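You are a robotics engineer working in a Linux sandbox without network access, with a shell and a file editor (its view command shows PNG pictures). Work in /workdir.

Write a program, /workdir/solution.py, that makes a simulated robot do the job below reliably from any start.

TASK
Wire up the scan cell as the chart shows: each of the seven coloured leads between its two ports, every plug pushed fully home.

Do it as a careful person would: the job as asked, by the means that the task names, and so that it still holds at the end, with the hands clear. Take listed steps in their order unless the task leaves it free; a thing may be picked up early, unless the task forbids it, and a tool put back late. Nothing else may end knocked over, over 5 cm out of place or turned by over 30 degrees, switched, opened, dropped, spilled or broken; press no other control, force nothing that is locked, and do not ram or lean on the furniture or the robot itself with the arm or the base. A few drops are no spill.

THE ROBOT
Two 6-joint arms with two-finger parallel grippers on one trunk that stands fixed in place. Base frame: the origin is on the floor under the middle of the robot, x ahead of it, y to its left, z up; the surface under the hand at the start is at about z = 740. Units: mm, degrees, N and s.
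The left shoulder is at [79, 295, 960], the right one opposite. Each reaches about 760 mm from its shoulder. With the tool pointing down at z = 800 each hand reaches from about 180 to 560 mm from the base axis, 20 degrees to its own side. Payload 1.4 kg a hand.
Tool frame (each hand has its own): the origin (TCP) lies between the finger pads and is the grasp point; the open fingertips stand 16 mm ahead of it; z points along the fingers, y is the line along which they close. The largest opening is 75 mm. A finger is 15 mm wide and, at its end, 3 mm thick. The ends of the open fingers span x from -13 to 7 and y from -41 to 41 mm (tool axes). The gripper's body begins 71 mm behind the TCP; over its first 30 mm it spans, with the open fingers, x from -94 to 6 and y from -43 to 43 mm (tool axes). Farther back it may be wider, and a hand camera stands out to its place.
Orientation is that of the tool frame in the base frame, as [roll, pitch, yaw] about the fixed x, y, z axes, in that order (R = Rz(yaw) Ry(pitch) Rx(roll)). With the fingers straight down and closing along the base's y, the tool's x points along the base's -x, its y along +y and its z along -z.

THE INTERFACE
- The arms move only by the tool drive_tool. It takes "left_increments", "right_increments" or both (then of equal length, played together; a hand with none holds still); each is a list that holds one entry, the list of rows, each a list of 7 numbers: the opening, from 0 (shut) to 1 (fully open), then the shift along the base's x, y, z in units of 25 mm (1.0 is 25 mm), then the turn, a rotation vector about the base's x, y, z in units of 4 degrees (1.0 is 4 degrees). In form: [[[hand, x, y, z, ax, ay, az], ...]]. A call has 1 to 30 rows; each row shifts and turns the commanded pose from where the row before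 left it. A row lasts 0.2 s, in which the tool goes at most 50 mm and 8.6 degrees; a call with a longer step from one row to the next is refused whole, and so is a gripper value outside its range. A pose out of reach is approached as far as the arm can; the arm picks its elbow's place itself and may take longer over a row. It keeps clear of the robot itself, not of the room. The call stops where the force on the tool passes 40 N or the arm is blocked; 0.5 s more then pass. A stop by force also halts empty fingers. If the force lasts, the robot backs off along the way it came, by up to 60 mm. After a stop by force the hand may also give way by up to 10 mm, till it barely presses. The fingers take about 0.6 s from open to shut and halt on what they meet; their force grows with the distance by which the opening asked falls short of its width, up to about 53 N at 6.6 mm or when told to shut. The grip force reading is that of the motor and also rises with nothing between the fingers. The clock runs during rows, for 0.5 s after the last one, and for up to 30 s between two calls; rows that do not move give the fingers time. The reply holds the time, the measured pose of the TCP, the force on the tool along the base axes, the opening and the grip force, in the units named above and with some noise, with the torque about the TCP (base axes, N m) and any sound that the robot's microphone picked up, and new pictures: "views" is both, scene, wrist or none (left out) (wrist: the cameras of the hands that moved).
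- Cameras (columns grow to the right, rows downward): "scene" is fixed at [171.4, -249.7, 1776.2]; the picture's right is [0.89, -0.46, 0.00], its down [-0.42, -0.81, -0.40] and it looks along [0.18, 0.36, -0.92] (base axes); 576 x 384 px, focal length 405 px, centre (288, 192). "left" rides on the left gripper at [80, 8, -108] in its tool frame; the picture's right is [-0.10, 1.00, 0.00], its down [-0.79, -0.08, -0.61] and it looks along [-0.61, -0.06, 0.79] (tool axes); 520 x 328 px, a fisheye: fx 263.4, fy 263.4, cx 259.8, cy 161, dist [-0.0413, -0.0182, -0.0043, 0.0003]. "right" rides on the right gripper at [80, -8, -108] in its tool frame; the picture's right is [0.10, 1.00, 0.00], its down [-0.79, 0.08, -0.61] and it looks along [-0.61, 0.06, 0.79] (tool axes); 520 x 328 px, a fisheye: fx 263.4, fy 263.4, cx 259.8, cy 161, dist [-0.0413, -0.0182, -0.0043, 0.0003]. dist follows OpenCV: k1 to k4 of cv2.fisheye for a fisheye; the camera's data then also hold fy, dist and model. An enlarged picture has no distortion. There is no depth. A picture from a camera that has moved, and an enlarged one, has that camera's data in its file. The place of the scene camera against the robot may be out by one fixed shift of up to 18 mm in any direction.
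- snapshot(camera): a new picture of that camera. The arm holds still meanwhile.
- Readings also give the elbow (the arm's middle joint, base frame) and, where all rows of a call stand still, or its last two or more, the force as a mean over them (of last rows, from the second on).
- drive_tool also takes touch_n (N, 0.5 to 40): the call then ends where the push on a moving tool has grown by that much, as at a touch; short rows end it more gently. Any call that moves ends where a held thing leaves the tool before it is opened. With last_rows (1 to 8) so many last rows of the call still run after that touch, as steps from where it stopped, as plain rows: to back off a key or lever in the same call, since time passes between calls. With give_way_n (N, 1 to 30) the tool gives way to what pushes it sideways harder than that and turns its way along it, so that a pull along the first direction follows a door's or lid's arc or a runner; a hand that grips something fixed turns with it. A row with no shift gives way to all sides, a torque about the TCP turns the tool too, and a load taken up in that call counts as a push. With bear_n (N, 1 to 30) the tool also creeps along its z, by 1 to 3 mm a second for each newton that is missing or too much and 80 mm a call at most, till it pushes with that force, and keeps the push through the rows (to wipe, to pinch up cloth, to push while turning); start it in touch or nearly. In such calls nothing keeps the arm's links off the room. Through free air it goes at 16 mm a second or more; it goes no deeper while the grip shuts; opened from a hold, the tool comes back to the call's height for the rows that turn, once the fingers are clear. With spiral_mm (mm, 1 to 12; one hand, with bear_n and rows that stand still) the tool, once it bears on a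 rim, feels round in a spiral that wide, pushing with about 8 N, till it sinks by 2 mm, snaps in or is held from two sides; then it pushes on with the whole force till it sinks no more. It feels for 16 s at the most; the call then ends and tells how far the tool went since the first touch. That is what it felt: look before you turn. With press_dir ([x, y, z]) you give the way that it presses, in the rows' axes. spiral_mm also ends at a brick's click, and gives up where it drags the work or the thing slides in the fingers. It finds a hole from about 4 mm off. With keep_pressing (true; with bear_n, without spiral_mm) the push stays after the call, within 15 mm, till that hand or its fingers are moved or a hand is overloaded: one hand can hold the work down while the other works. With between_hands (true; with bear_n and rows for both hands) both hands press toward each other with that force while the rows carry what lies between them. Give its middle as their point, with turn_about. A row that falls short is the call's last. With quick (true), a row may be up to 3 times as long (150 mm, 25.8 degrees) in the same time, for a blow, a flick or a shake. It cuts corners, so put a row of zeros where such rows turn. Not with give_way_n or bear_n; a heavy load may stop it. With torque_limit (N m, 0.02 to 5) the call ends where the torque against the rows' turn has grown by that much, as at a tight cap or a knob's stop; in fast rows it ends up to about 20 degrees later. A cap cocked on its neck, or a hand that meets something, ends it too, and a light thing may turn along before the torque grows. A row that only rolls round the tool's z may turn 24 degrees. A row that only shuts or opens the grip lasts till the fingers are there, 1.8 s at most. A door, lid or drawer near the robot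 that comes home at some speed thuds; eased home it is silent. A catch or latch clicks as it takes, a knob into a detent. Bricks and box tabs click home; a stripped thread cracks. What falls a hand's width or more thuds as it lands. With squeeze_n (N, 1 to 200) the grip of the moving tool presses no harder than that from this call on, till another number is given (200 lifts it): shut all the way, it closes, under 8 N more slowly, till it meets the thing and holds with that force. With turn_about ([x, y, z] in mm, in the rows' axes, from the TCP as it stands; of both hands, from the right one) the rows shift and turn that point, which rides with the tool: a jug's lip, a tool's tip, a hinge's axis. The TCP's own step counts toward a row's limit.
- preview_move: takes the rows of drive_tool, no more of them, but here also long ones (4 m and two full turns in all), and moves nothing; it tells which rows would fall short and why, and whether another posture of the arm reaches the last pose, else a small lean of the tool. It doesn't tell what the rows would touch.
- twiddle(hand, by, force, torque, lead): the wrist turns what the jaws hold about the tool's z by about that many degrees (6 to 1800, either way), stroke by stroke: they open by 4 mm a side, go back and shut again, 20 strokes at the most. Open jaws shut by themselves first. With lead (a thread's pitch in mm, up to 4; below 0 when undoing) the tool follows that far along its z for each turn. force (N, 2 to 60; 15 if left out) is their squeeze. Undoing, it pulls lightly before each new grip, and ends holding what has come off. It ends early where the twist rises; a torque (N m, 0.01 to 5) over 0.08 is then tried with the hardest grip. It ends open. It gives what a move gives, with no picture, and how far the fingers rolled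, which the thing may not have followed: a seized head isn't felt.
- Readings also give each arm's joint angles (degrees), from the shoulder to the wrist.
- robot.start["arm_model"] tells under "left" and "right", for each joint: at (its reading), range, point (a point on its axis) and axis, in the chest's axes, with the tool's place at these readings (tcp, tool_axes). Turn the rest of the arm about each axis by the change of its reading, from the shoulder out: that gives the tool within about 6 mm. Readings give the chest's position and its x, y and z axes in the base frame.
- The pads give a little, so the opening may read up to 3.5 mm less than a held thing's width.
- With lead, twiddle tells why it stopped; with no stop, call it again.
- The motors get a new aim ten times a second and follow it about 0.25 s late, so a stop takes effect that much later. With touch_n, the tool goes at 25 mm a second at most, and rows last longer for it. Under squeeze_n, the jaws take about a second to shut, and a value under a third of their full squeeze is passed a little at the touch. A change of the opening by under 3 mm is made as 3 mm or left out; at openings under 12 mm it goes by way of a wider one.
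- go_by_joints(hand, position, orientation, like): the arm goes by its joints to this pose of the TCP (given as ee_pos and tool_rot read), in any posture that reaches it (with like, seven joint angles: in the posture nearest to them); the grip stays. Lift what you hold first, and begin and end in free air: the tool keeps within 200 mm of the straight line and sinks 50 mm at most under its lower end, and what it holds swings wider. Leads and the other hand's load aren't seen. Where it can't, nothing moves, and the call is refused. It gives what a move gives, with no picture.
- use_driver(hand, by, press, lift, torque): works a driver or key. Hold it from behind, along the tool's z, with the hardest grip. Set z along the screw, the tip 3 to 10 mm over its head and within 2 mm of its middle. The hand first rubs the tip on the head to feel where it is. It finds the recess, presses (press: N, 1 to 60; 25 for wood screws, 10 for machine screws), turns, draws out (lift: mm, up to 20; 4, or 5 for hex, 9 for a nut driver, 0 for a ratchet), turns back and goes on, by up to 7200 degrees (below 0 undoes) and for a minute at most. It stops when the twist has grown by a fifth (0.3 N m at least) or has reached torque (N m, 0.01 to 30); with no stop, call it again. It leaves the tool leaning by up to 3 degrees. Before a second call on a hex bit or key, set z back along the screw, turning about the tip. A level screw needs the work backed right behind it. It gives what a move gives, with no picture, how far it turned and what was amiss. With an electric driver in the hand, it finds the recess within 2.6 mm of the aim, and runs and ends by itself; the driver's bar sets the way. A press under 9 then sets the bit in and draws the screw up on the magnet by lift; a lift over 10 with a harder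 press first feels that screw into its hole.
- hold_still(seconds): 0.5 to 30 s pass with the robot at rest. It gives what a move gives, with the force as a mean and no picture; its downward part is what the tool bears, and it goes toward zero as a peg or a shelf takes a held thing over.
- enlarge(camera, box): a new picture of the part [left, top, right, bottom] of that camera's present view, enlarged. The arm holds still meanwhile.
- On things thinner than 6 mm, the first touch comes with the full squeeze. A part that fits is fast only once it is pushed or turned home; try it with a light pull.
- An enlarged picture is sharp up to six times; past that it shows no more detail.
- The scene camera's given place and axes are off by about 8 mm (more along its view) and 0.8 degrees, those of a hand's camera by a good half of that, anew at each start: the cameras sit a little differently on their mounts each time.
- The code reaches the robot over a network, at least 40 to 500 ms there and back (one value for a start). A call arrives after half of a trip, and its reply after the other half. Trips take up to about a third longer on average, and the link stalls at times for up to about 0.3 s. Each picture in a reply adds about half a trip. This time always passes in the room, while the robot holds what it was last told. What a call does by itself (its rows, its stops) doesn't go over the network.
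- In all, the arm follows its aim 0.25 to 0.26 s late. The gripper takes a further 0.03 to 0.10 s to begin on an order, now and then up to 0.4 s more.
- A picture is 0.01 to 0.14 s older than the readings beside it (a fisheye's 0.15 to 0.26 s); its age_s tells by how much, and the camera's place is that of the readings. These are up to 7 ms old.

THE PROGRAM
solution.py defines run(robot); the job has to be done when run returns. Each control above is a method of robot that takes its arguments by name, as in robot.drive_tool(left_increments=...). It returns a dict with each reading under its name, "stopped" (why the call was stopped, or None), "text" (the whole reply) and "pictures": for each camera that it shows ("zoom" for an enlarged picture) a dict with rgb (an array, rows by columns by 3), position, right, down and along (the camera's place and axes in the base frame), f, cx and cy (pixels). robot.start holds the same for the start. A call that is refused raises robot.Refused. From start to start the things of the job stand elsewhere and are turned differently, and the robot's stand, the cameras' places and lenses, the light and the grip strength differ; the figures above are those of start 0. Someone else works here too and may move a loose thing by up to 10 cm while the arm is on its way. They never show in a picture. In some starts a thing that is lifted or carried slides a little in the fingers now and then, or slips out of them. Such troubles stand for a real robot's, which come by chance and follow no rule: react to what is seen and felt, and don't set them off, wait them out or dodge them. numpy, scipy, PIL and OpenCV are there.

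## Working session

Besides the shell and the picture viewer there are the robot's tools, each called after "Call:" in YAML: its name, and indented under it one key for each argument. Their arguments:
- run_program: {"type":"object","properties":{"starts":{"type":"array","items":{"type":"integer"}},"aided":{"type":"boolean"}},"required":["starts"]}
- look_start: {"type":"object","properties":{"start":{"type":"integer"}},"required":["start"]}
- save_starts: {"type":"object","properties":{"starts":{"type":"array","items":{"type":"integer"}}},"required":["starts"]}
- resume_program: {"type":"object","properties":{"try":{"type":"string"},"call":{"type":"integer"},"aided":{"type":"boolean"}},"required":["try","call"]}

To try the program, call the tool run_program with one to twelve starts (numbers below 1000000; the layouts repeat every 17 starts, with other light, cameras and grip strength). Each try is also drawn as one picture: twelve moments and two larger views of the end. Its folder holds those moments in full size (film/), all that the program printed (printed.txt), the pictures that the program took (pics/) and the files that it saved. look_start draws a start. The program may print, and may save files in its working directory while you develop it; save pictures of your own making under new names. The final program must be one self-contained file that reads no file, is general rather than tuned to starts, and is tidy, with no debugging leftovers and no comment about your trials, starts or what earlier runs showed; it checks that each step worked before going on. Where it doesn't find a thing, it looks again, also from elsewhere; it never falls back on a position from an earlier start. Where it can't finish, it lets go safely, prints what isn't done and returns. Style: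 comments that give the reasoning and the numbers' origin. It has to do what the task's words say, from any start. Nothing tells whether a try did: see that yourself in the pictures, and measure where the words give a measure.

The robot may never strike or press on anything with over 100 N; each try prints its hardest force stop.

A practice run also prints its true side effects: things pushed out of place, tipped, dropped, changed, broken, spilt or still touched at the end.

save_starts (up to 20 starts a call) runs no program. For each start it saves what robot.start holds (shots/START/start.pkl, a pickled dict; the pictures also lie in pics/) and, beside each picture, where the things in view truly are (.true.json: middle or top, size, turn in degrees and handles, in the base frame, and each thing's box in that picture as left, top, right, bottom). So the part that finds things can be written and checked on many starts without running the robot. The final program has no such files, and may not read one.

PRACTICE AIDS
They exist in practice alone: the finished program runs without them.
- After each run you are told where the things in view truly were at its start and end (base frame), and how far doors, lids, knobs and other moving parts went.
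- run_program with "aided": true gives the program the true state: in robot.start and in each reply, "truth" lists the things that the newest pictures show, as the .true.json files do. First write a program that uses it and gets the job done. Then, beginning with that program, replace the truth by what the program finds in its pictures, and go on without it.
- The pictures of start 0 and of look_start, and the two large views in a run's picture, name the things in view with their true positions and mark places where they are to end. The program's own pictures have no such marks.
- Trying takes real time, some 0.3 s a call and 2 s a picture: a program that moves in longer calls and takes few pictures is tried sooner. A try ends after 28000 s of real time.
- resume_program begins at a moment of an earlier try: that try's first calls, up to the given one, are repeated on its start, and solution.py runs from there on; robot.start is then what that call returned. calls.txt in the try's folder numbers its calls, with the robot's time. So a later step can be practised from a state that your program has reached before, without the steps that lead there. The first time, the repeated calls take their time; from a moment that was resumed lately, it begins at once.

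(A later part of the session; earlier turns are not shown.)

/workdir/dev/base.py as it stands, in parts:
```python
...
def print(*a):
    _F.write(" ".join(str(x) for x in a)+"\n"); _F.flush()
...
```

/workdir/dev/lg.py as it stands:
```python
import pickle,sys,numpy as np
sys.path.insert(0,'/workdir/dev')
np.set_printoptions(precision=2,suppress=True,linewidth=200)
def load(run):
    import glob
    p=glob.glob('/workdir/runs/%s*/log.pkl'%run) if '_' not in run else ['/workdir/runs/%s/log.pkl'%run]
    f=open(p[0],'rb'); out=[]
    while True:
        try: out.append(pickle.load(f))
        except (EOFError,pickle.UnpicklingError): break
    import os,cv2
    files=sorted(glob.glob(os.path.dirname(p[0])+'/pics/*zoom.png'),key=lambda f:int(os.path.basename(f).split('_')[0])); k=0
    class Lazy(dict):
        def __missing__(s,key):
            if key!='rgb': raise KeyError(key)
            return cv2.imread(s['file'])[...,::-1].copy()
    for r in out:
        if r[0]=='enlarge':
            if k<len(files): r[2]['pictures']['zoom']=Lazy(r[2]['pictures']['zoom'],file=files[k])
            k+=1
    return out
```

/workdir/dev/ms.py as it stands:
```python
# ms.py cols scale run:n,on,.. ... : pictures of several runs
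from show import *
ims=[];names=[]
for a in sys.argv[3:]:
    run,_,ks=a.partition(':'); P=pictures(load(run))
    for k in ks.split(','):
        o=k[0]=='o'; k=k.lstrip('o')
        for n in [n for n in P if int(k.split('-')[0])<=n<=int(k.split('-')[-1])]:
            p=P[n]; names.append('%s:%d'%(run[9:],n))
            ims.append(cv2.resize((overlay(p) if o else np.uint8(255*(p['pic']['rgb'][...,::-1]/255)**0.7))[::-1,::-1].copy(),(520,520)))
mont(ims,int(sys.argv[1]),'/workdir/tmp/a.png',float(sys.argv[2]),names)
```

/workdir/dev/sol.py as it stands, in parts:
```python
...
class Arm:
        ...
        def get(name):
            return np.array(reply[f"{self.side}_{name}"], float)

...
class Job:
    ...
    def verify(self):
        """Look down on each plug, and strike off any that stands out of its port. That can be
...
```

View /workdir/tmp/a.png

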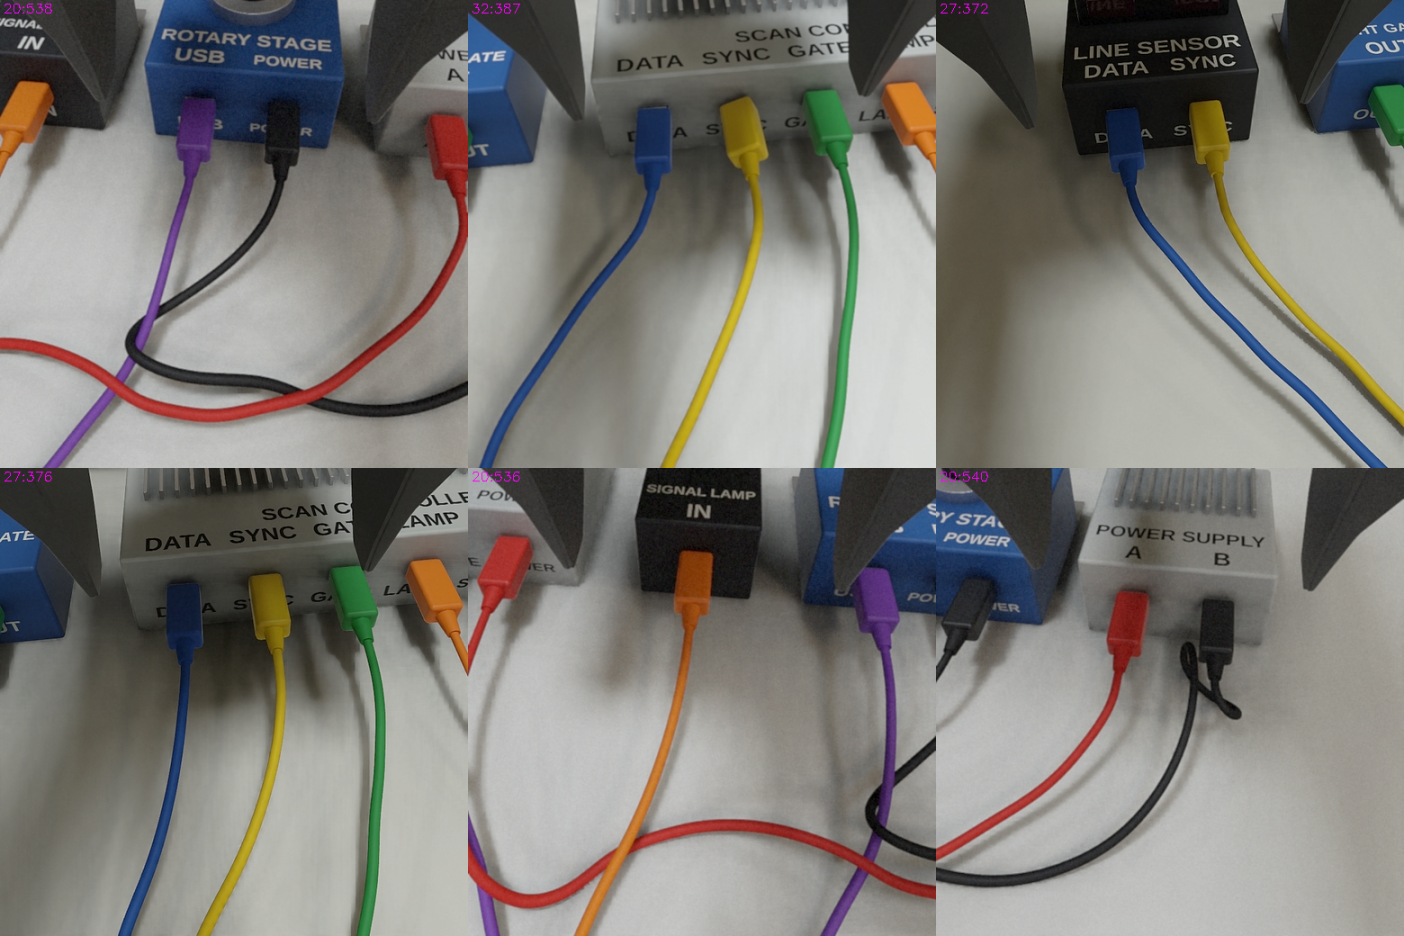

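```bash
cd /workdir/dev; cat > s9.py <<'E'
from lg import *
import glob,os
from collections import defaultdict
for run in [os.path.basename(r) for r in sorted(glob.glob('/workdir/runs/0*')) if os.path.basename(r)[:3] in sys.argv[1:]]:
    L=load(run); n=0; H=defaultdict(list)
    for r in L:
        if r[0] in('start','look','cal','plug','note'): continue
        n+=1
        for t in r[2].get('truth') or []:
            c=t['centre']
            if 'plug' in t['name'] and c[0]>537 and 768<c[2]<775:
                key=[k for k in H if k[0]==t['name'][:3] and abs(k[1]-c[1])<8]
                key=key[0] if key else (t['name'][:3],c[1])
                v=(int(c[0])-(542 if 'pur' in key[0] else 545),int(t['yaw']+90),t['tilt']-90)
                if not H[key] or H[key][-1][1]!=v: H[key].append((n,v))
    for k,h in H.items():
        if any(v[0]<-1 or (v[0]<0 and len(h)>1) for n,v in h): print(run,k,h[:12])
E
python3 s9.py 016 018 019; grep -n -B12 -A3 "SEATED" ../runs/020_start32/out.txt | sed -n 1,40p | cut -c1-140
```

```text
016_start0 ('blu', 426.0) [(64, (0, 0, 1)), (65, (-1, 0, 1)), (576, (-1, 0, 0))]
016_start0 ('blu', 195.0) [(83, (-6, -1, 0)), (84, (0, -1, 0)), (85, (0, 0, 0))]
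016_start0 ('yel', 155.0) [(138, (-7, 0, 1)), (139, (0, 0, 1)), (154, (0, 0, 0))]
016_start0 ('yel', 384.0) [(161, (-7, -1, 2)), (162, (0, -1, 2)), (163, (0, 0, 1))]
016_start0 ('ora', -94.0) [(512, (-7, -2, 2)), (513, (0, -2, 1)), (514, (0, -1, 1))]
016_start0 ('gre', 290.0) [(554, (-5, 1, 0)), (555, (0, 1, 2)), (556, (0, 0, 1)), (586, (0, 0, 0))]
016_start0 ('gre', 115.0) [(585, (-5, 0, 3)), (586, (-5, 0, 4)), (594, (-5, -1, 0)), (595, (0, -1, 1)), (596, (0, -1, 0))]
016_start12 ('blu', 326.0) [(98, (-7, 0, 2)), (99, (0, 0, 1)), (387, (0, 0, 0)), (555, (0, 1, 0))]
016_start12 ('blu', 95.0) [(119, (-6, 0, 2)), (120, (0, 0, 2)), (121, (-1, 0, 1)), (429, (-1, 0, 2)), (432, (-1, -1, 2)), (546, (-1, 0, 2)), (548, (-1, -1, 2)), (549, (-1, 0, 2)), (553, (-1, -1, 2)), (555, (-1, -1, 3)), (558, (-1, -1, 2)), (569, (-1, -3, 2))]
016_start12 ('yel', 284.0) [(142, (-6, 0, 1)), (143, (0, 0, 0)), (144, (0, 0, 1)), (160, (0, 0, 0)), (390, (0, 1, 0)), (403, (-1, 9, -1)), (405, (-1, 13, -6)), (407, (-1, 13, -5)), (434, (-1, 12, -5)), (480, (-1, 11, -5)), (567, (-1, 12, -5))]
016_start12 ('yel', 55.0) [(163, (-6, -1, 1)), (164, (0, -1, 1)), (165, (0, 0, 1)), (365, (0, 0, 0)), (403, (-1, 4, -1)), (405, (-1, 5, 0)), (410, (-1, 4, 0)), (428, (-1, 3, 0)), (432, (-1, 3, -1)), (434, (-1, 3, 0)), (458, (-1, 2, 0)), (460, (-1, 3, 0))]
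016_start12 ('ora', -195.0) [(471, (-4, -1, 0)), (472, (-3, -1, -1)), (506, (-3, -1, 0)), (522, (-3, -1, -1)), (524, (-3, -1, -2)), (542, (-4, -2, -2)), (544, (-4, -2, -1)), (547, (-4, -3, -2)), (548, (-4, -2, -1)), (558, (-4, -3, -1)), (559, (-4, -2, -1)), (564, (-6, -4, -2))]
016_start2 ('blu', 426.0) [(62, (-7, 0, 1)), (63, (0, 0, 1)), (64, (-1, 0, 1)), (81, (-1, 0, 0))]
016_start2 ('blu', 195.0) [(114, (-7, 0, 1)), (115, (0, 0, 1)), (116, (-1, 0, 1))]
016_start2 ('yel', 155.0) [(134, (-7, 0, 1)), (135, (0, 0, 1)), (152, (0, 0, 0))]
016_start2 ('yel', 384.0) [(155, (-7, 0, 1)), (156, (0, 0, 1))]
016_start2 ('ora', -95.0) [(264, (-7, 0, 2)), (265, (0, 0, 1)), (281, (0, 0, 0))]
016_start2 ('ora', 75.0) [(284, (-6, 0, 2)), (285, (0, 0, 1)), (329, (0, 1, 1))]
016_start2 ('gre', 290.0) [(353, (-7, 0, 2)), (354, (0, 0, 1))]
016_start2 ('gre', 115.0) [(377, (-7, 0, 2)), (378, (0, 0, 1))]
016_start3 ('blu', 376.0) [(64, (-7, 0, 2)), (65, (0, 0, 2)), (66, (-1, 0, 2)), (287, (-1, 0, 1)), (469, (-1, 1, 1)), (470, (-1, 2, 1))]
016_start3 ('blu', 145.0) [(85, (-7, 0, 2)), (86, (0, 0, 1)), (469, (-1, 0, 1)), (499, (-1, 0, 0))]
016_start3 ('yel', 105.0) [(107, (-6, -1, 2)), (108, (0, -1, 2)), (109, (0, -1, 1)), (122, (0, -1, 0)), (321, (0, 0, 0)), (382, (-1, 4, -1)), (383, (-1, 4, 0)), (384, (-1, 2, 0)), (385, (-1, 0, 0)), (415, (-2, 1, -1)), (416, (-2, 0, 0)), (433, (-2, -1, 1))]
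016_start3 ('yel', 334.0) [(127, (-7, 0, 2)), (128, (0, 0, 2)), (129, (0, 0, 1)), (320, (0, 1, 0)), (380, (-1, 10, -3)), (381, (-1, 12, -3)), (382, (-1, 11, -2)), (383, (-1, 10, -1)), (384, (-2, 6, 0)), (385, (-2, 1, 0)), (414, (-2, 10, -2)), (415, (-2, 2, 0))]
016_start3 ('gre', 65.0) [(507, (-4, 0, 2)), (508, (0, 0, 2)), (509, (0, 0, 1))]
016_start3 ('ora', -145.0) [(528, (-7, 0, 1)), (529, (0, 0, 1)), (573, (0, 0, 0)), (584, (0, 0, 1)), (586, (0, -1, 1)), (589, (0, -1, 0))]
016_start6 ('blu', 426.0) [(65, (-7, 1, 2)), (66, (0, 1, 1)), (67, (0, 0, 1))]
016_start6 ('yel', 154.0) [(142, (-7, 1, 1)), (143, (0, 1, 1)), (144, (0, 0, 1)), (157, (0, 0, 0)), (219, (0, 1, 0)), (239, (0, 3, 0)), (241, (-1, 7, -2)), (243, (-1, 6, -1)), (245, (-1, 6, 0)), (250, (-1, 9, -1)), (252, (-1, 7, -1)), (254, (-1, 7, 0))]
016_start6 ('yel', 383.0) [(164, (-7, 1, 2)), (165, (0, 1, 1)), (185, (0, 1, 0)), (239, (0, 2, 0)), (241, (0, 5, 0)), (243, (0, 6, 0)), (248, (0, 7, 0)), (249, (0, 6, 0)), (252, (0, 7, 0)), (257, (0, 6, 0)), (259, (0, 7, 0)), (264, (0, 6, 0))]
016_start8 ('blu', 426.0) [(68, (-1, 0, 1)), (95, (-1, 0, 0))]
016_start8 ('blu', 195.0) [(97, (-6, 0, 3)), (98, (-4, 0, 3)), (106, (-1, 0, 1))]
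016_start8 ('yel', 155.0) [(159, (-7, -1, 2)), (160, (0, -1, 1)), (161, (0, 0, 1)), (176, (0, 0, 0))]
016_start8 ('yel', 384.0) [(181, (-6, 0, 2)), (182, (0, 0, 2)), (183, (0, 0, 1))]
016_start8 ('ora', -94.0) [(509, (-7, -1, 2)), (510, (0, -1, 1))]
016_start8 ('gre', 290.0) [(552, (-7, 0, 3)), (553, (0, 0, 2)), (554, (0, 0, 1))]
016_start8 ('gre', 115.0) [(575, (-7, 0, 3)), (576, (0, 0, 2)), (577, (0, 0, 1))]
018_start11 ('blu', 276.0) [(64, (-7, 0, 2)), (65, (0, 0, 1)), (421, (-1, 2, -1)), (422, (-1, 3, -2)), (423, (-1, 2, -2))]
018_start11 ('blu', 45.0) [(87, (-7, 0, 1)), (88, (0, 0, 1)), (102, (0, 0, 0)), (422, (-1, 0, 0))]
018_start11 ('gre', 140.0) [(478, (-7, 0, 2)), (479, (0, 0, 2)), (480, (0, 0, 1))]
018_start11 ('gre', -35.0) [(502, (-7, 0, 2)), (503, (0, 0, 2)), (504, (0, 0, 1))]
018_start12 ('blu', 326.0) [(64, (-6, 0, 1)), (65, (0, 0, 1)), (66, (0, 0, 0))]
018_start12 ('blu', 95.0) [(84, (-6, 0, 2)), (85, (0, 0, 1)), (127, (-1, 0, 1))]
018_start12 ('yel', 284.0) [(110, (-7, 0, 3)), (111, (0, 0, 3)), (112, (0, 0, 2)), (124, (0, 0, 1))]
018_start12 ('yel', 55.0) [(130, (-6, 0, 2)), (131, (0, 0, 2)), (132, (0, 0, 1))]
018_start12 ('ora', -195.0) [(240, (-7, -1, 1)), (241, (0, 0, 1)), (258, (0, 0, 0))]
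018_start12 ('ora', -25.0) [(263, (-7, 0, 1)), (264, (0, 0, 1))]
018_start12 ('gre', 190.0) [(390, (-6, 0, 2)), (391, (0, 0, 1)), (410, (0, 0, 0))]
018_start12 ('gre', 14.0) [(422, (-5, 1, 3)), (423, (-4, 1, 3)), (424, (-4, 1, 4)), (430, (-7, 1, 3)), (431, (0, 1, 2)), (432, (0, 0, 1))]
018_start14 ('blu', 326.0) [(95, (-7, 0, 1)), (96, (0, 0, 1))]
018_start14 ('blu', 95.0) [(115, (-7, 0, 1)), (116, (0, 0, 1)), (153, (0, 0, 0))]
018_start14 ('yel', 284.0) [(141, (-7, 0, 2)), (142, (0, 0, 2)), (156, (0, 0, 1))]
018_start14 ('yel', 55.0) [(162, (-7, 0, 2)), (163, (0, 0, 2)), (164, (0, 0, 1))]
018_start14 ('ora', -25.0) [(288, (-7, 0, 2)), (289, (0, 0, 1))]
018_start3 ('blu', 145.0) [(93, (-6, 0, 1)), (94, (0, 0, 1)), (95, (0, 0, 0))]
018_start3 ('yel', 105.0) [(116, (-7, 0, 2)), (117, (0, -1, 2)), (118, (0, 0, 1)), (139, (0, 0, 0)), (239, (0, 0, -1)), (243, (0, 0, 0)), (259, (0, 0, -2)), (261, (-1, 0, 0))]
018_start3 ('yel', 334.0) [(138, (-7, 0, 3)), (139, (0, 0, 1)), (239, (0, 2, 0)), (243, (0, 1, 0)), (259, (0, 2, 0)), (260, (-1, 7, -4)), (261, (-3, 0, 0))]
018_start3 ('pur', -15.0) [(161, (1, 0, 2)), (162, (0, 0, 1)), (197, (0, 0, 0)), (358, (0, 5, -6)), (359, (-2, 14, -6)), (360, (-2, 13, -4)), (378, (-2, 13, -3)), (394, (-2, 13, -2)), (401, (-2, 13, -1)), (417, (-2, 14, -1)), (419, (-2, 13, -1)), (482, (0, 1, 2))]
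018_start3 ('pur', -229.0) [(183, (0, 0, 1)), (201, (0, 0, 0)), (316, (0, 0, 1)), (357, (0, 0, 0)), (359, (-2, -2, -4)), (360, (-2, -2, -3)), (378, (-2, -2, -2)), (396, (-2, -2, -1)), (398, (-2, -1, -1)), (419, (-2, -1, 0)), (422, (-2, -3, -2)), (423, (-2, -3, -1))]
018_start3 ('ora', -145.0) [(316, (0, 0, 1)), (355, (0, 0, -2)), (357, (0, 0, 0)), (468, (0, 0, 2)), (469, (0, 0, 3)), (470, (0, 1, 2)), (473, (0, 0, 0)), (633, (0, 0, -1)), (636, (-2, 0, 1))]
018_start3 ('ora', 25.0) [(337, (-6, 0, -1)), (338, (-4, 0, -3)), (339, (0, 0, -2)), (340, (0, 0, -1)), (357, (0, 1, 0)), (378, (0, 0, 0)), (635, (-1, 5, -4)), (636, (-1, 0, 0))]
018_start6 ('yel', 383.0) [(234, (-7, 1, 2)), (235, (0, 1, 1)), (236, (0, 1, 0))]
018_start6 ('ora', -95.0) [(367, (-5, 0, 2)), (368, (0, 0, 2)), (369, (0, 0, 1))]
018_start6 ('ora', 75.0) [(388, (-7, 0, 2)), (389, (0, 0, 2)), (390, (0, 0, 1))]
018_start6 ('blu', 195.0) [(604, (0, 0, 1)), (619, (-1, 0, 1))]
018_start6 ('blu', 425.0) [(625, (-6, 1, 2)), (626, (0, 1, 1))]
018_start6 ('gre', 289.0) [(650, (-7, 1, 2)), (651, (0, 1, -1)), (668, (0, 0, -1)), (674, (0, 0, 0))]
018_start7 ('blu', 326.0) [(97, (0, 0, 2)), (98, (0, 0, 1)), (432, (0, 1, 0)), (433, (-1, 2, 0)), (434, (-1, 3, 0)), (436, (-1, 5, 1)), (438, (-1, 4, 1)), (440, (-2, 4, -2)), (477, (-2, 4, -1))]
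018_start7 ('blu', 95.0) [(117, (-7, 0, 2)), (118, (0, 0, 1)), (119, (-1, 0, 1)), (440, (-1, -4, -2)), (441, (-1, -3, -2)), (478, (-1, -3, -1))]
018_start7 ('gre', 14.0) [(446, (-7, 1, 2)), (447, (0, 0, 2)), (448, (0, 0, 1))]
018_start9 ('blu', 476.0) [(129, (-1, 0, 2)), (130, (-1, 0, 1))]
018_start9 ('blu', 245.0) [(186, (-7, 1, 2)), (187, (-1, 1, 2)), (229, (-1, 0, 1))]
018_start9 ('yel', 434.0) [(215, (-1, 0, 1)), (216, (-1, 0, 2)), (229, (-1, 0, 1))]
018_start9 ('yel', 205.0) [(250, (-7, 0, 0)), (251, (0, 0, 0))]
018_start9 ('ora', 125.0) [(581, (-7, 103, 1)), (582, (0, 139, 1)), (583, (0, 141, 1)), (596, (0, 142, 1)), (597, (0, 143, 0)), (598, (0, 147, 0)), (600, (0, 149, 0)), (602, (0, 150, 0)), (604, (0, 151, 0)), (605, (0, 152, 0)), (606, (0, 153, 0)), (608, (0, 154, 0))]
018_start9 ('ora', -45.0) [(612, (-5, 180, 2)), (613, (0, 180, 2)), (614, (0, 180, 1))]
018_start9 ('gre', 340.0) [(635, (-4, 1, 1)), (636, (0, 1, 1)), (637, (0, 0, 1))]
018_start9 ('gre', 164.0) [(679, (-7, 2, 2)), (680, (0, 2, -2)), (681, (0, 0, -1))]
019_start1 ('blu', 426.0) [(68, (-7, 0, 1)), (69, (0, 0, 1)), (149, (0, 0, 0))]
019_start1 ('blu', 195.0) [(90, (-6, 0, 2)), (91, (0, 0, 1)), (159, (0, 0, 0))]
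019_start1 ('yel', 384.0) [(159, (-4, 0, -1)), (160, (0, 0, 0)), (375, (0, 1, 0)), (377, (0, 1, 1)), (379, (0, 1, 0)), (382, (0, 0, 0))]
019_start1 ('gre', 290.0) [(414, (-7, 1, 1)), (415, (0, 0, 1))]
019_start11 ('blu', 45.0) [(49, (-7, 0, 1)), (50, (0, 0, 1)), (67, (0, 0, 0)), (70, (-1, 0, 0)), (255, (0, 0, 0))]
019_start11 ('blu', 276.0) [(70, (-7, 0, 2)), (71, (0, 0, 1))]
019_start11 ('yel', 234.0) [(120, (-7, 0, 2)), (121, (0, 0, 1)), (265, (0, 1, 0)), (375, (0, 0, 0)), (376, (0, 0, 1)), (379, (0, 0, 0))]
019_start11 ('ora', -245.0) [(302, (-6, 179, 2)), (303, (0, 179, 2)), (304, (0, 179, 1)), (318, (0, 180, 1))]
019_start11 ('ora', -75.0) [(324, (-6, 180, 2)), (325, (0, 180, 1))]
019_start11 ('gre', -35.0) [(390, (-7, 0, 2)), (391, (0, 0, 1))]
019_start11 ('gre', 140.0) [(415, (-7, 0, -2)), (416, (-6, 0, -4)), (417, (-4, 0, -4)), (425, (-2, 0, -2)), (426, (0, 0, -1)), (427, (0, 0, 0))]
019_start2 ('blu', 194.0) [(54, (-7, 1, 1)), (55, (-1, 1, 1)), (56, (-1, 0, 1))]
019_start2 ('blu', 426.0) [(76, (-6, 1, 1)), (77, (-1, 1, 1)), (78, (-1, 0, 1))]
019_start2 ('yel', 155.0) [(127, (-7, -1, 2)), (128, (0, -1, 1)), (129, (0, 0, 1))]
019_start2 ('yel', 384.0) [(150, (-7, 0, 2)), (151, (0, 0, 1))]
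019_start2 ('gre', 290.0) [(323, (-7, 0, 2)), (324, (0, 0, 2)), (325, (0, 0, 1))]
019_start2 ('ora', 75.0) [(385, (-6, -48, 1)), (386, (0, -33, 1)), (387, (0, -21, 0)), (399, (0, -20, 0)), (401, (0, -18, 0)), (402, (0, -15, 0)), (406, (0, -14, 0))]
019_start3 ('blu', 145.0) [(54, (-7, 0, 2)), (55, (0, 0, 1)), (83, (0, 0, 0)), (95, (-7, 0, 2)), (96, (0, 0, 2)), (97, (0, 0, 1)), (134, (-1, 0, 1)), (475, (-1, 0, 0))]
019_start3 ('blu', 376.0) [(141, (-2, 0, 2)), (191, (-2, 1, 2)), (261, (-2, 0, 1)), (420, (-2, 1, 1))]
019_start3 ('yel', 334.0) [(169, (-2, 1, -2)), (170, (0, 0, -2)), (171, (0, 0, -1)), (183, (0, 1, 0)), (184, (0, 0, 0)), (480, (0, 1, 0))]
019_start3 ('ora', 25.0) [(242, (-6, 0, 0)), (243, (0, 0, -1)), (244, (0, 0, 0))]
019_start3 ('gre', 65.0) [(293, (-7, 1, 2)), (294, (0, 0, 2)), (295, (0, 0, 1))]
019_start6 ('blu', 426.0) [(53, (-6, 0, 1)), (54, (0, 0, 1)), (71, (0, 0, 0))]
019_start6 ('blu', 195.0) [(77, (-7, 0, -1)), (78, (-4, 0, -2)), (79, (0, 0, -1)), (132, (0, 0, 0)), (400, (0, -1, 0)), (401, (0, 0, 0))]
019_start6 ('yel', 384.0) [(106, (-7, 0, 2)), (107, (0, 0, 1)), (326, (0, 1, 0)), (400, (0, 0, 0))]
019_start6 ('yel', 154.0) [(131, (-7, 2, 1)), (132, (0, 1, 1)), (133, (0, 1, 0)), (316, (0, 0, 1)), (320, (0, 0, 0)), (322, (0, -2, 0)), (324, (0, 0, -4)), (326, (0, 0, 0))]
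019_start6 ('ora', -95.0) [(357, (-7, -1, 1)), (358, (0, -1, 1)), (359, (0, -1, 0))]
019_start6 ('gre', 289.0) [(385, (-7, 1, 2)), (386, (0, 1, 1)), (387, (0, 0, 1))]
019_start6 ('gre', 114.0) [(414, (-7, 2, 1)), (415, (0, 1, 0))]
019_start7 ('yel', 284.0) [(66, (-6, -1, 2)), (67, (0, -1, 2)), (68, (0, 0, 2)), (78, (0, 0, 1)), (368, (0, 1, 0))]
019_start7 ('yel', 55.0) [(87, (-6, 0, 2)), (88, (0, 0, 2)), (89, (0, 0, 1)), (270, (0, 0, 0)), (362, (0, -1, 0)), (363, (0, -1, 1)), (366, (0, -1, 0))]
019_start7 ('ora', -26.0) [(302, (-7, 1, 2)), (303, (0, 1, 1)), (304, (0, 0, 1))]
019_start7 ('gre', 14.0) [(330, (-7, 1, 2)), (331, (0, 0, 1)), (395, (0, 0, 0))]
019_start7 ('gre', 190.0) [(350, (-7, 0, 1)), (351, (0, 0, 1)), (430, (0, 0, 0))]
019_start7 ('blu', 326.0) [(429, (-6, 0, 1)), (430, (0, 0, 0))]
019_start8 ('blu', 195.0) [(57, (-1, 0, 2)), (75, (-1, 0, 1))]
019_start8 ('blu', 426.0) [(82, (0, 0, 1)), (83, (-1, 0, 1)), (139, (-1, 0, 0))]
019_start8 ('yel', 155.0) [(108, (-7, 0, 2)), (109, (0, 0, 1)), (441, (0, 0, 0))]
019_start8 ('ora', 75.0) [(234, (-6, 179, 2)), (235, (0, 179, 1)), (270, (0, 180, 1))]
019_start8 ('gre', 290.0) [(418, (-5, 0, 1)), (419, (0, 0, 1))]
019_start8 ('gre', 115.0) [(441, (-6, 0, 2)), (442, (0, 0, 1))]
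019_start9 ('blu', 476.0) [(69, (-7, 0, 2)), (70, (-1, 0, 1))]
019_start9 ('blu', 245.0) [(93, (-1, 1, 1)), (94, (-1, 0, 1))]
019_start9 ('pur', -129.0) [(168, (-4, 0, 1)), (169, (1, 0, 1)), (170, (1, 0, 0)), (375, (0, 0, 0))]
019_start9 ('ora', -45.0) [(382, (-6, 105, -4)), (383, (-5, 107, -4)), (391, (-5, 115, -4)), (392, (0, 136, -1)), (393, (0, 147, -1)), (406, (0, 149, -1)), (408, (0, 153, -1)), (410, (0, 155, -1)), (412, (0, 156, -1)), (413, (0, 157, -1)), (414, (0, 159, 0)), (429, (0, 160, 0))]
019_start9 ('ora', 125.0) [(413, (-7, 1, 1)), (414, (0, 1, 1)), (415, (0, 0, 0)), (433, (0, 1, 0)), (435, (0, 0, 0))]
48-56    hold 32 0 0.47 0.00 0 32
49-57    leg [1.8 1.6 2.1 0.3 0.4 0.0] [-0.1 -0.3  0.4]
50-58    leg [ 1.3 -0.8 -0.8  0.0 -0.3 -0.3] [ 0.1 -0.2  1.6]
51-59    gentle 15.50
52-61    pick True 14.90
53-64    held 0.84 [ 0.8 -0.2  0.2 -0.6  0.5 -0.4] 1.00
54-66      row left True 0.82 264 tip moved [-2.1 -0.1 -1.7] [ 0.1  0.2 -0.1]
55-66    dry [-7.5 -2.1  0.4] [-0.2  0.0 -0.5]
56-67    entry [2.3 0.0 0.5] [-6.9 -1.5  3.4]
57-68    depth 6.65 [0.3 2.7] [-4.8  0.7 -1.8]
58-69    ! heard: snap
59-69    pushed [13.9  2.4  1.9] [-1.5 -1.0  3.9]
60:69    SEATED [ 0.9  2.2  1.7 -0.3 -1.1  0.4]
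61-73      row left True 0.59 3729 tip moved [0.7 0.3 0.1] [-0.0 -0.1  0.0]
62-74      row left True 0.88 1008 tip moved [ 0.0  0.1 -0.1] [-0.0 -0.0  0.0]
63-75      row right True 0.63 3507 tip moved [ 0.5  1.1 -0.0] [ 0.2 -0.1  0.2]
--
71-79    hold 32 0 0.47 0.00 0 32
72-80    leg [-5.6  0.6  0.7  0.2  0.4 -0.4] [0.1 0.1 1.5]
73-81    leg [-0.1 -0.7 -1.1  0.1 -0.2 -0.5] [-2.2  0.2  1.5]
74-82    gentle 15.30
75-84    pick True 14.80
76-86    held 0.97 [-0.0 -0.4 -0.6 -0.2  0.5 -1.7] 1.00
77-88      row left True 0.71 267 tip moved [-1.6 -1.2 -0.6] [-0.1  0.2 -0.2]
78-88    dry [-7.2  1.3  1.3] [-0.0 -0.1  0.8]
79-89    entry [1.9 0.0 0.6] [-4.7  1.0  0.6]
80-90    depth 7.23 [-2.1  2.5] [-12.1   2.5   0.2]
81-91    ! heard: snap | stopped in row 10 (left hand): the arm was blocked; the commanded pose is now the measured one
82-91    pushed [15.4 -0.5  2.8] [-3.4  0.8  1.7]
83:91    SEATED [ 2.4 -0.3  2.1  0.5 -2.1 -0.5]
84-95      row left True 0.59 3737 tip moved [0.3 0.7 0.1] [ 0.1 -0.0  0.1]
85-96      row left True 0.88 1009 tip moved [ 0.1  0.1 -0.1] [-0.0 -0.0  0.0]
86-97      row right True 0.62 3554 tip moved [0.1 0.8 0.0] [ 0.1 -0.1  0.2]
--
94-101    hold 32 0 0.47 0.00 0 32
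95-102    leg [-1.7  4.3  1.0 -0.1  0.1  0.8] [-0.2 -0.1  1.6]
96-103    leg [-0.0 -1.4 -0.9 -0.2 -0.1  0.4] [-2.3  2.3  1.8]
97-104    gentle 15.70
98-106    pick True 14.90
99-108    held 0.94 [-0.2 -0.5  2.3 -0.5 -0.3 -1.6] 1.00
```

```bash
cd /workdir; cd dev; cat > b3.sh <<'E'
#!/bin/bash
for r in "$@"; do echo "== $r"; bash b2.sh $r | sed 's/ | !blocked//g; s/LIFT \[[^]]*\] \[[^]]*\] -\?1.00/L/' | grep -vE '^[0-9]+@[0-9]+ s[0-9+]+ \| [a-z]{3} [-0-9,]+ [A-Z]+ \| D [lr] \| OK$' | sed 's/| verify.*//' | cut -c1-230 | grep .; done
E
bash b3.sh 020_start{20,21,22,27,29,32,33}
```

```text
== 020_start20
0@16 s0+14 | CLEAR gre -112,293,1  | to [-130 372 21]
2@59 s1+13 | blu -80,165,-29 SCD | D l | held 0.90 [8 -0 -1 0 -2 -1] 1.00 | OK
6@152 s5+9 | pur -240,-337,-88 RSU | D r | !! stopped in row 10 (right hand): the held thing left the tool; the commanded pose is now the measu
8@191 s6+8 | bla -85,-244,-25 RSP | D r | hold 26 28 8.00 0.00 0 14 | L | !pop | OK
9@221 s6+8 | pur -71,-150,11 SCS | D r | held 1.27 [-0 0 -3 0 -21 0] 1.00 | MISSED | MISSED | MISSED | MISSED | ASIDE [30 -60 0] 0.00
10@281 s6+8 | pur -109,-128,16 SCS | D r | MISSED | MISSED | OK
12@346 s8+6 | red -99,-17,-48 PSA | RELAY left 32 0 [-130 -30 0] | hold 26 -24 8.00 0.00 0 14
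13@369 s8+6 | red -126,-34,-37 PSA | D r | pick True 17.80 | L | OK
15@419 s10+4 | ora -113,43,8 SLI | D r | L | OK
17@471 s12+2 | gre -111,250,0 SCG | D l | L | OK
19@522 s14+0 | cpu 115.18
== 020_start21
0@16 s0+14 | CLEAR ora -53,92,-4  | to [-130 32 -24]
1@35 s0+14 | CLEAR blu -140,205,8  | to [-170 285 25] | hold 26 -24 20.61 0.01 0 14 | TOW l 1.60 [-191 198 0] [-45 30 0]
2@50 s0+14 | CLEAR gre -81,339,-20  | to [-90 389 -8]
5@115 s2+12 | pur -83,-379,-8 SCS | D r | snag 0.97 0.09 | OK
7@158 s4+10 | bla -103,-322,-20 PSB | D r | L | OK
9@204 s6+8 | red -64,-7,-11 SCP | D l | L | OK
11@250 s8+6 | ora -69,132,2 SCL | D l | L | OK
12@276 s9+5 | ora -145,-94,-56 SLI | D r | pick True 15.20 | OK
13@299 s10+4 | blu -184,230,4 LSD | D l | L | OK
15@349 s12+2 | gre -96,300,-21 SCG | D l | L | OK
17@402 s14+0 | cpu 80.81
== 020_start22
0@16 s0+14 | CLEAR ora -68,43,-2  | to [-130 32 -5]
1@34 s0+14 | CLEAR gre -90,263,6  | to [-130 373 25]
4@98 s2+12 | yel -49,-217,-1 SCS | RELAY right 32 0 [-190 0 0]
6@141 s3+11 | yel -181,-10,-124 LSS | D l | pick True 12.20 | held 0.67 [5 -0 0 -0 -0 -0] 1.00 | OK
9@214 s6+8 | bla -77,-303,10 PSB | D r | L | OK
12@286 s9+5 | red -102,-3,22 PSA | D r | hold 28 -8 5.97 0.00 0 28 | OK
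13@311 s10+4 | ora -106,23,-12 SLI | D r | L | OK
15@361 s12+2 | gre -86,221,5 SCG | D l | L | OK
17@413 s14+0 | cpu 82.46
== 020_start27
0@16 s0+14 | CLEAR gre -60,342,13  | to [-90 412 25]
3@74 s2+12 | yel -87,-176,28 SCS | D r | L | OK
4@101 s3+11 | yel -105,127,16 LSS | D l | hold 32 32 3.68 0.01 0 32 | OK
7@173 s6+8 | bla -44,-342,11 PSB | D r | L | OK
9@223 s8+6 | red -135,-46,36 SCP | D r | L | OK
11@272 s10+4 | ora -71,22,2 SLI | D r | L | OK
13@322 s12+2 | gre -88,412,28 LGO | D l | L | OK
15@370 s14+0 | cpu 71.44
== 020_start29
0@16 s0+14 | CLEAR gre -66,304,9  | to [-90 383 25]
3@74 s2+12 | yel -123,-156,-28 LSS | D l | L | OK
5@121 s4+10 | CLEAR bla -46,-176,-21  | to [-150 -295 -25]
8@187 s6+8 | bla -140,-291,-39 PSB | D r | L | OK
10@236 s8+6 | red -93,-34,22 SCP | D r | hold 26 28 8.00 0.00 0 14 | OK
12@287 s10+4 | ora -126,45,20 SLI | D r | L | OK
14@337 s12+2 | gre -46,395,28 LGO | D l | L | OK
16@384 s14+0 | cpu 71.68
== 020_start32
0@16 s0+14 | CLEAR ora -88,50,-8  | to [-130 39 -13]
1@34 s0+14 | CLEAR gre -180,271,-35  | to [-150 341 -16]
5@120 s3+11 | yel -124,-148,-48 LSS | D l | !out of reach | held 0.80 [5 -0 0 0 -0 0] 1.00 | OK
8@188 s6+8 | bla -164,-258,12 PSB | D r | L | OK
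12@275 s10+4 | ora -83,92,-9 SCL | D l | hold 26 28 8.02 0.02 0 14 | L | OK
14@331 s12+2 | gre -150,342,-15 LGO | D l | L | OK
16@380 s14+0 | cpu 74.42
== 020_start33
0@16 s0+14 | CLEAR ora -92,56,1  | to [-130 36 -4]
3@82 s2+12 | yel -48,-202,-4 SCS | RELAY right 32 0 [-130 -10 0]
4@102 s2+12 | CLEAR bla -80,-307,2  | to [-130 -456 -25]
7@168 s4+10 | yel -164,-143,98 LSS | RELAY right 32 0 [-190 -110 0] | hold 32 -8 7.42 0.00 0 32
8@187 s4+10 | yel -182,-88,62 LSS | RELAY right 32 0 [-190 -90 0] | pick False 31.70
9@201 s4+10 | yel -183,-87,63 LSS | RELAY right 32 0 [-190 -90 0] | pick True 18.00
10@219 s4+10 | ora -127,35,-5 SLI | D r | L | OK
12@272 s6+8 | gre -93,295,8 SCG | D l | L | OK
14@324 s8+6 | CLEAR pur -159,-320,4  | to [-130 -220 23]
16@364 s9+5 | bla -55,-262,8 RSP | D r | held 0.45 [9 1 -0 0 13 0] 1.00 | MISSED | held 0.79 [-2 -0 -3 0 -17 0] 1.00 | !force on 40 N | MISSED | OK
17@408 s10+4 | yel -159,-88,59 LSS | D l | L | OK
19@458 s12+2 | pur -116,-224,56 SCS | D r | hold 32 0 3.61 0.64 0 32 | L | OK
21@511 s14+0 | cpu 102.94
```

```bash
cd /workdir; awk '$1>=160 && $1<=172' runs/020_start20/out.txt | cut -c1-170; awk '$1>=228 && $1<=305' runs/020_start20/out.txt | grep -E "held|dry|depth|MISSED|inspect"| cut -c1-150;  awk '$1>=364 && $1<=405' runs/020_start33/out.txt | grep -E "held|dry|depth|MISSED|inspect|force"| cut -c1-150
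```

```text
161    pick True 14.70
162    ! stopped in row 10 (right hand): the held thing left the tool; the commanded pose is now the measured one
166      row left True 0.60 3416 tip moved [-0.2  0.2  0.2] [-0.1  0.0  0.1]
167      row left True 0.91 909 tip moved [ 0.1  0.1 -0.0] [ 0.0 -0.0  0.0]
168      row right True 0.59 3401 tip moved [ 0.3 -0.7 -0.2] [-0.1  0.0 -0.3]
169      row right True 0.79 1196 tip moved [-0.1  0.0 -0.0] [-0.0 -0.0 -0.0]
169 SURVEY 5 gre(-111,250,0;10) gre(-127,372,22;10) ora(-116,35,3;8) ora(-130,72,-4;7) pur(-243,-344,-97;10) red(-99,-17,-48;10) red(-81,-6,-43;8) bla(-128,-235,-20;10) b
169 order pur bla red ora gre
169 CHOSE purple [-242.8 -344.3    0.0   -0.0   -0.0  -96.7] ('ROTARY STAGE', 'USB')
169 DIRECT right 32 0 True
172      row right False 0.00 0 tip moved [0.0 0.0 0.0] [ 0.0 -0.0  0.0]
172    inspect 0.74 [-0.3 -2.4 13.1 40.1  1.5 -0.0]
172    hold 32 0 0.47 0.00 0 32
231    held 1.27 [ -0.2   0.0  -3.9   0.4 -21.6   0.1] 1.00
233    dry [-14.5  -7.7   0.4] [ 0.9 -3.0 -0.3]
235    dry [-14.6  -5.8  -5.5] [ 1.7 -2.6  0.2]
237    dry [-10.1  -2.1   2.5] [ 2.5 -3.6 -0.1]
239    depth 0.02 [-3.3  6.0] [-14.5  -4.0   0.3]
241    MISSED
243    held 1.37 [ 0.0  0.2  0.1 -0.3 -0.0  0.9] 1.00
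245    dry [-14.0  -3.3   2.5] [ 1.2 -2.3 -0.5]
247    depth 0.11 [-3.6  3.9] [-15.2  -3.4  -1.5]
249    MISSED
251    held 1.38 [-0.1  0.0  0.0 -0.0  0.0  0.3] 1.00
253    dry [-15.6  -6.7   4.5] [ 1.5 -2.4 -0.6]
255    dry [-11.2  -3.0   0.8] [ 2.1 -3.2 -0.2]
257    depth -0.09 [-2.5  4.0] [-9.1 -0.6  2.9]
259    MISSED
261    held 1.39 [-0.0 -0.0  0.0 -0.1  0.0 -0.1] 1.00
263    dry [-14.2  -5.2   3.6] [ 2.1 -3.3 -0.8]
265    dry [-11.7  -3.7  -0.1] [ 2.3 -3.9  0.0]
267    depth -0.06 [-4.4 -0.0] [1.6 5.5 1.9]
269    MISSED
284    inspect 0.85 [ 0.3 -0.0  6.9 -0.3 -0.3 -0.4]
292    held 1.03 [-0.1  0.1  0.2 -0.4  0.0  0.3] 1.00
294    dry [-6.1  2.5  0.4] [ 0.1 -0.2 -0.2]
296    depth 0.97 [-0.6  2.4] [-15.7  -4.2   2.3]
298    MISSED
300    held 1.05 [ 0.3 -0.1  0.8  0.3 -0.7 -0.2] 1.00
302    dry [-8.2  1.3  1.0] [ 0.3  0.2 -1.0]
304    depth 3.55 [-0.9 -1.0] [-12.4  -4.3  -2.0]
367    inspect 0.98 [ 0.2 -0.2  6.4 -0.1 -0.1 -0.1]
377    held 0.45 [ 9.8  1.0 -0.6  0.3 13.9  0.9] 1.00
379    dry [-6.1 -0.2  2.8] [-0.2 -0.1 -0.1]
381    depth 9.99 [1.3 8.3] [-8.1  0.2 -0.9]
384    MISSED
386    held 0.79 [ -2.9  -0.3  -3.2   0.3 -17.4   0.6] 1.00
388    dry [-6.0  1.9  1.9] [ 0.1 -0.0 -0.9]
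390    depth 6.47 [-0.8  4.0] [-5.5  1.0  4.3]
392    ! stopped in row 8 (right hand): the force on the tool passed its limit at 40 N (the readings are from after the stop); the commanded pose is n
393    MISSED
395    held 0.81 [ 0.0  0.0 -0.0  0.2 -0.1  0.5] 1.00
397    dry [-7.5  0.8  2.4] [ 0.3  0.5 -0.8]
399    depth 6.01 [0.2 4.9] [-9.5  0.0  3.7]
```

```bash
cd /workdir/dev; python3 ms.py 4 0.7 020_start20:o155,o231,237,o292 020_start33:o377,379,o386,388
```

```text
(no output)
```

View /workdir/tmp/a.png

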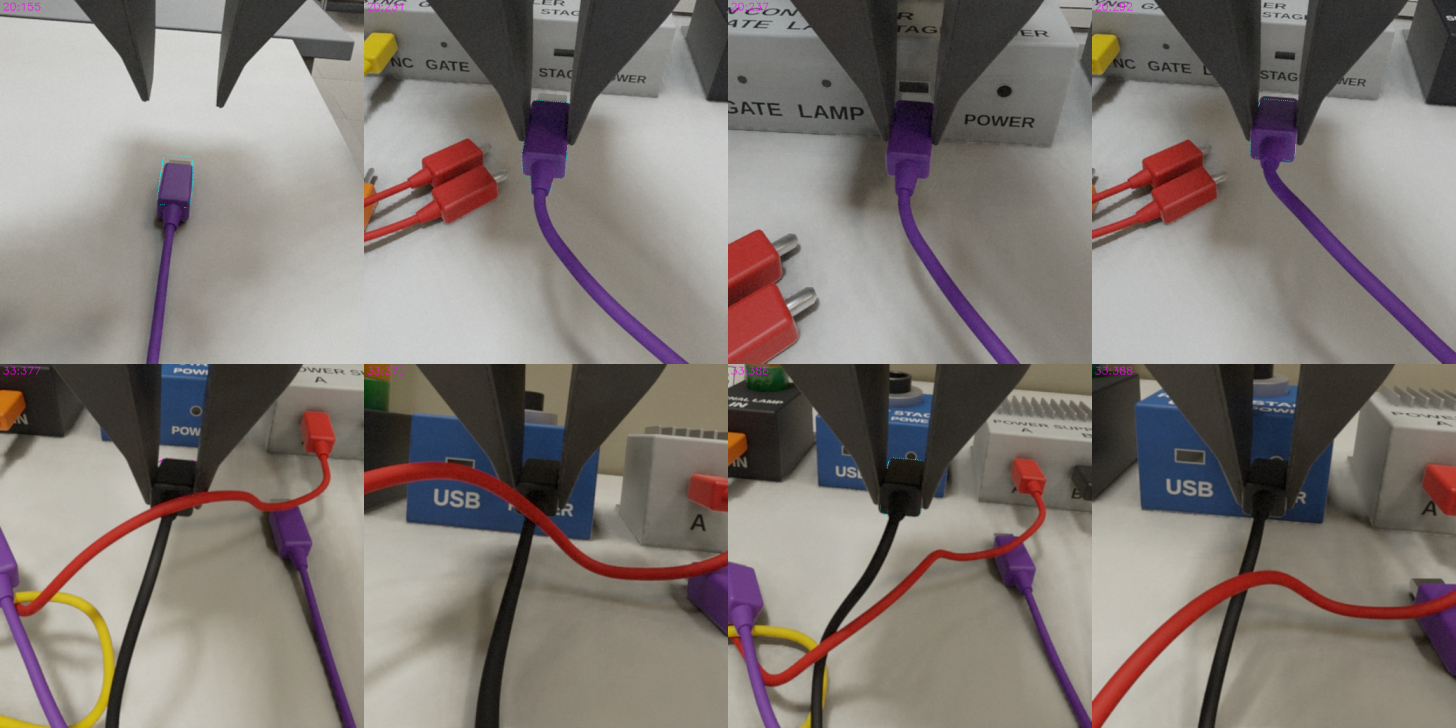

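```bash
cd /workdir; awk '$1>=742 && $1<=758' runs/020_start30/out.txt | cut -c1-260; grep -h -o "the [a-z ]* leant on[^|]*" runs/0{15,16,17,18,19,20}*/out.txt | sort | uniq -c; grep -c "leant" runs/0{15,16,17,18,19,20}*/out.txt | grep -v ":0"; grep "ASIDE.*52" runs/0{16,17,18,19,20}*/out.txt; cd dev; python3 - <<'E'
from lg import *
L=load('020_start30'); n=0
for r in L:
    if r[0] in('start','look','cal','plug','note'): continue
    n+=1
    if 750<=n<=757: print(n,r[2].get('left_ee_pos'),r[2].get('left_tool_rot'),r[2].get('left_joint angles'),r[2].get('left_elbow'),r[2].get('left_contact_force'))
print(L[0][2]['arm_model']['left'])
E
```

```text
742      row right True 0.88 914 tip moved [-0.1  0.0  0.1] [-0.0 -0.0 -0.0]
742 SURVEY 6 blu(-161,89,-61;8) blu(-109,223,-22;10) yel(-166,-32,-66;8) yel(-157,286,77;9) gre(-143,9,-25;8) gre(-174,250,41;7) ora(-150,-185,9;9) ora(-78,-68,8;8)
742 order blu gre yel ora
742 CHOSE blue [-108.8  222.6    0.0    0.0    0.0  -21.9] ('LINE SENSOR', 'DATA')
742 DIRECT left 32 0 True
745      row left True 0.80 1154 tip moved [0.5 0.7 0.1] [-0.0 -0.1  0.1]
745    inspect 0.98 [ 0.1  0.1  8.6 81.3  0.2 -1.5]
745    hold 32 0 0.47 0.00 0 32
746    leg [-1.3 -0.5 -0.5 -0.2  0.2 -0.5] [-0.2  0.5  1.5]
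747    leg [ 1.4 -1.4  0.5  0.0 -0.4 -0.6] [ 0.0 -0.3  1.9]
748    fix [ 1.1  0.1  0.7 -0.1 -0.5 -0.2] [-1.8 -0.1  5.5]
749    gentle 12.80
751    pick True 12.00
753    ASIDE [15.0 45.0  0.0] -52.00
754    ! the left forearm leant on something, up to 46 N | stopped in row 9 (left hand): the arm was blocked; the commanded pose is now the measured one
755    ! the left forearm leant on something, up to 5 N
758      row left True 0.62 3185 tip moved [ 0.2 -0.8 -0.0] [-0.2 -0.0 -0.1]
      1 the left forearm leant on something, up to 46 N 
      1 the left forearm leant on something, up to 5 N
runs/020_start30/out.txt:2
runs/016_start0/out.txt:323    ASIDE [  0.0 -90.0   0.0] -52.00
runs/016_start0/out.txt:342    ASIDE [-30.0 -30.0   0.0] -52.00
runs/016_start0/out.txt:360    ASIDE [-60.0 -30.0   0.0] -52.00
runs/016_start3/out.txt:591    ASIDE [-45.0  45.0   0.0] 52.00
runs/019_start3/out.txt:114    ASIDE [ 30.0 -30.0   0.0] -52.00
runs/020_start30/out.txt:98    ASIDE [ 15.0 -75.0   0.0] -52.00
runs/020_start30/out.txt:753    ASIDE [15.0 45.0  0.0] -52.00
750 [450.6, 314.8, 766.7] [175.7, 35.8, 154.4] [-5.2, 27.8, 0.0, 130.2, -11.7, 76.4, -25.3] [203.2, 312.9, 1193.0] [-1.3, 1.3, 7.2]
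751 [450.7, 313.7, 805.2] [175.4, 35.7, 154.2] [-4.9, 20.7, 0.0, 128.6, -3.0, 76.7, -25.3] [173.1, 310.1, 1206.8] [0.6, 0.2, -2.2]
752 [420.4, 432.0, 820.0] [176.2, 17.2, 178.6] [-19.0, 26.5, 0.0, 109.4, 26.7, 87.6, -19.5] [190.0, 345.0, 1196.0] [-2.9, -0.5, 0.0]
753 [449.5, 431.1, 821.1] [176.6, 17.3, 178.6] [-17.7, 31.5, 0.0, 101.2, 29.9, 87.6, -18.2] [210.0, 348.0, 1185.0] [-3.4, -0.5, 0.4]
754 [457.7, 473.3, 816.6] [-129.4, 19.9, -156.9] [-39.8, 54.1, 0.0, 75.6, 51.8, 36.7, -27.0] [240.1, 449.9, 1115.1] [-4.3, -3.3, 1.4]
755 [448.6, 483.6, 809.5] [-134.3, 22.5, -158.1] [-40.7, 50.8, 0.0, 81.2, 46.1, 40.2, -27.5] [229.9, 445.9, 1127.2] [2.8, 2.7, -1.9]
756 [288.2, 321.1, 1054.2] [177.3, 19.6, 177.4] [-3.8, -15.4, 0.0, 100.5, 75.0, 90.5, -6.0] [10.0, 297.0, 1215.1] [0.7, -0.3, -0.9]
757 [288.0, 321.2, 1054.2] [177.3, 19.6, 177.4] [-3.8, -15.4, 0.0, 100.5, 75.1, 90.5, -6.0] [10.0, 297.0, 1215.1] [0.3, 0.0, -0.6]
{'at': [15.96, 12.94, 0.0, 90.48, 76.19, 89.83, 15.48], 'range': [[-148.0, 173.0], [-88.0, 118.0], [0.0, 0.0], [2.0, 175.0], [-88.0, 88.0], [2.0, 178.0], [-118.0, 118.0]], 'point': [[60.0, 300.0, -40.9], [79.2, 294.5, 0.0], [79.2, 294.5, 0.0], [136.1, 278.2, 257.3], [378.6, 208.9, 258.8], [417.1, 197.9, 185.0], [379.3, 208.6, 149.5]], 'axis': [[0.0, 0.0, -1.0], [0.275, 0.9615, 0.0], [0.0, 0.0, 0.0], [0.275, 0.9615, 0.0], [0.275, 0.9615, 0.0], [0.9614, -0.275, 0.0068], [-0.0057, 0.0047, 1.0]], 'slides': [False, False, False, False, False, False, False], 'tcp': [336.0, 208.3, 18.2], 'tool_axes': [[-1.0, 0.0084, -0.0058], [0.0085, 1.0, -0.0046], [0.0057, -0.0047, -1.0]]}
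```

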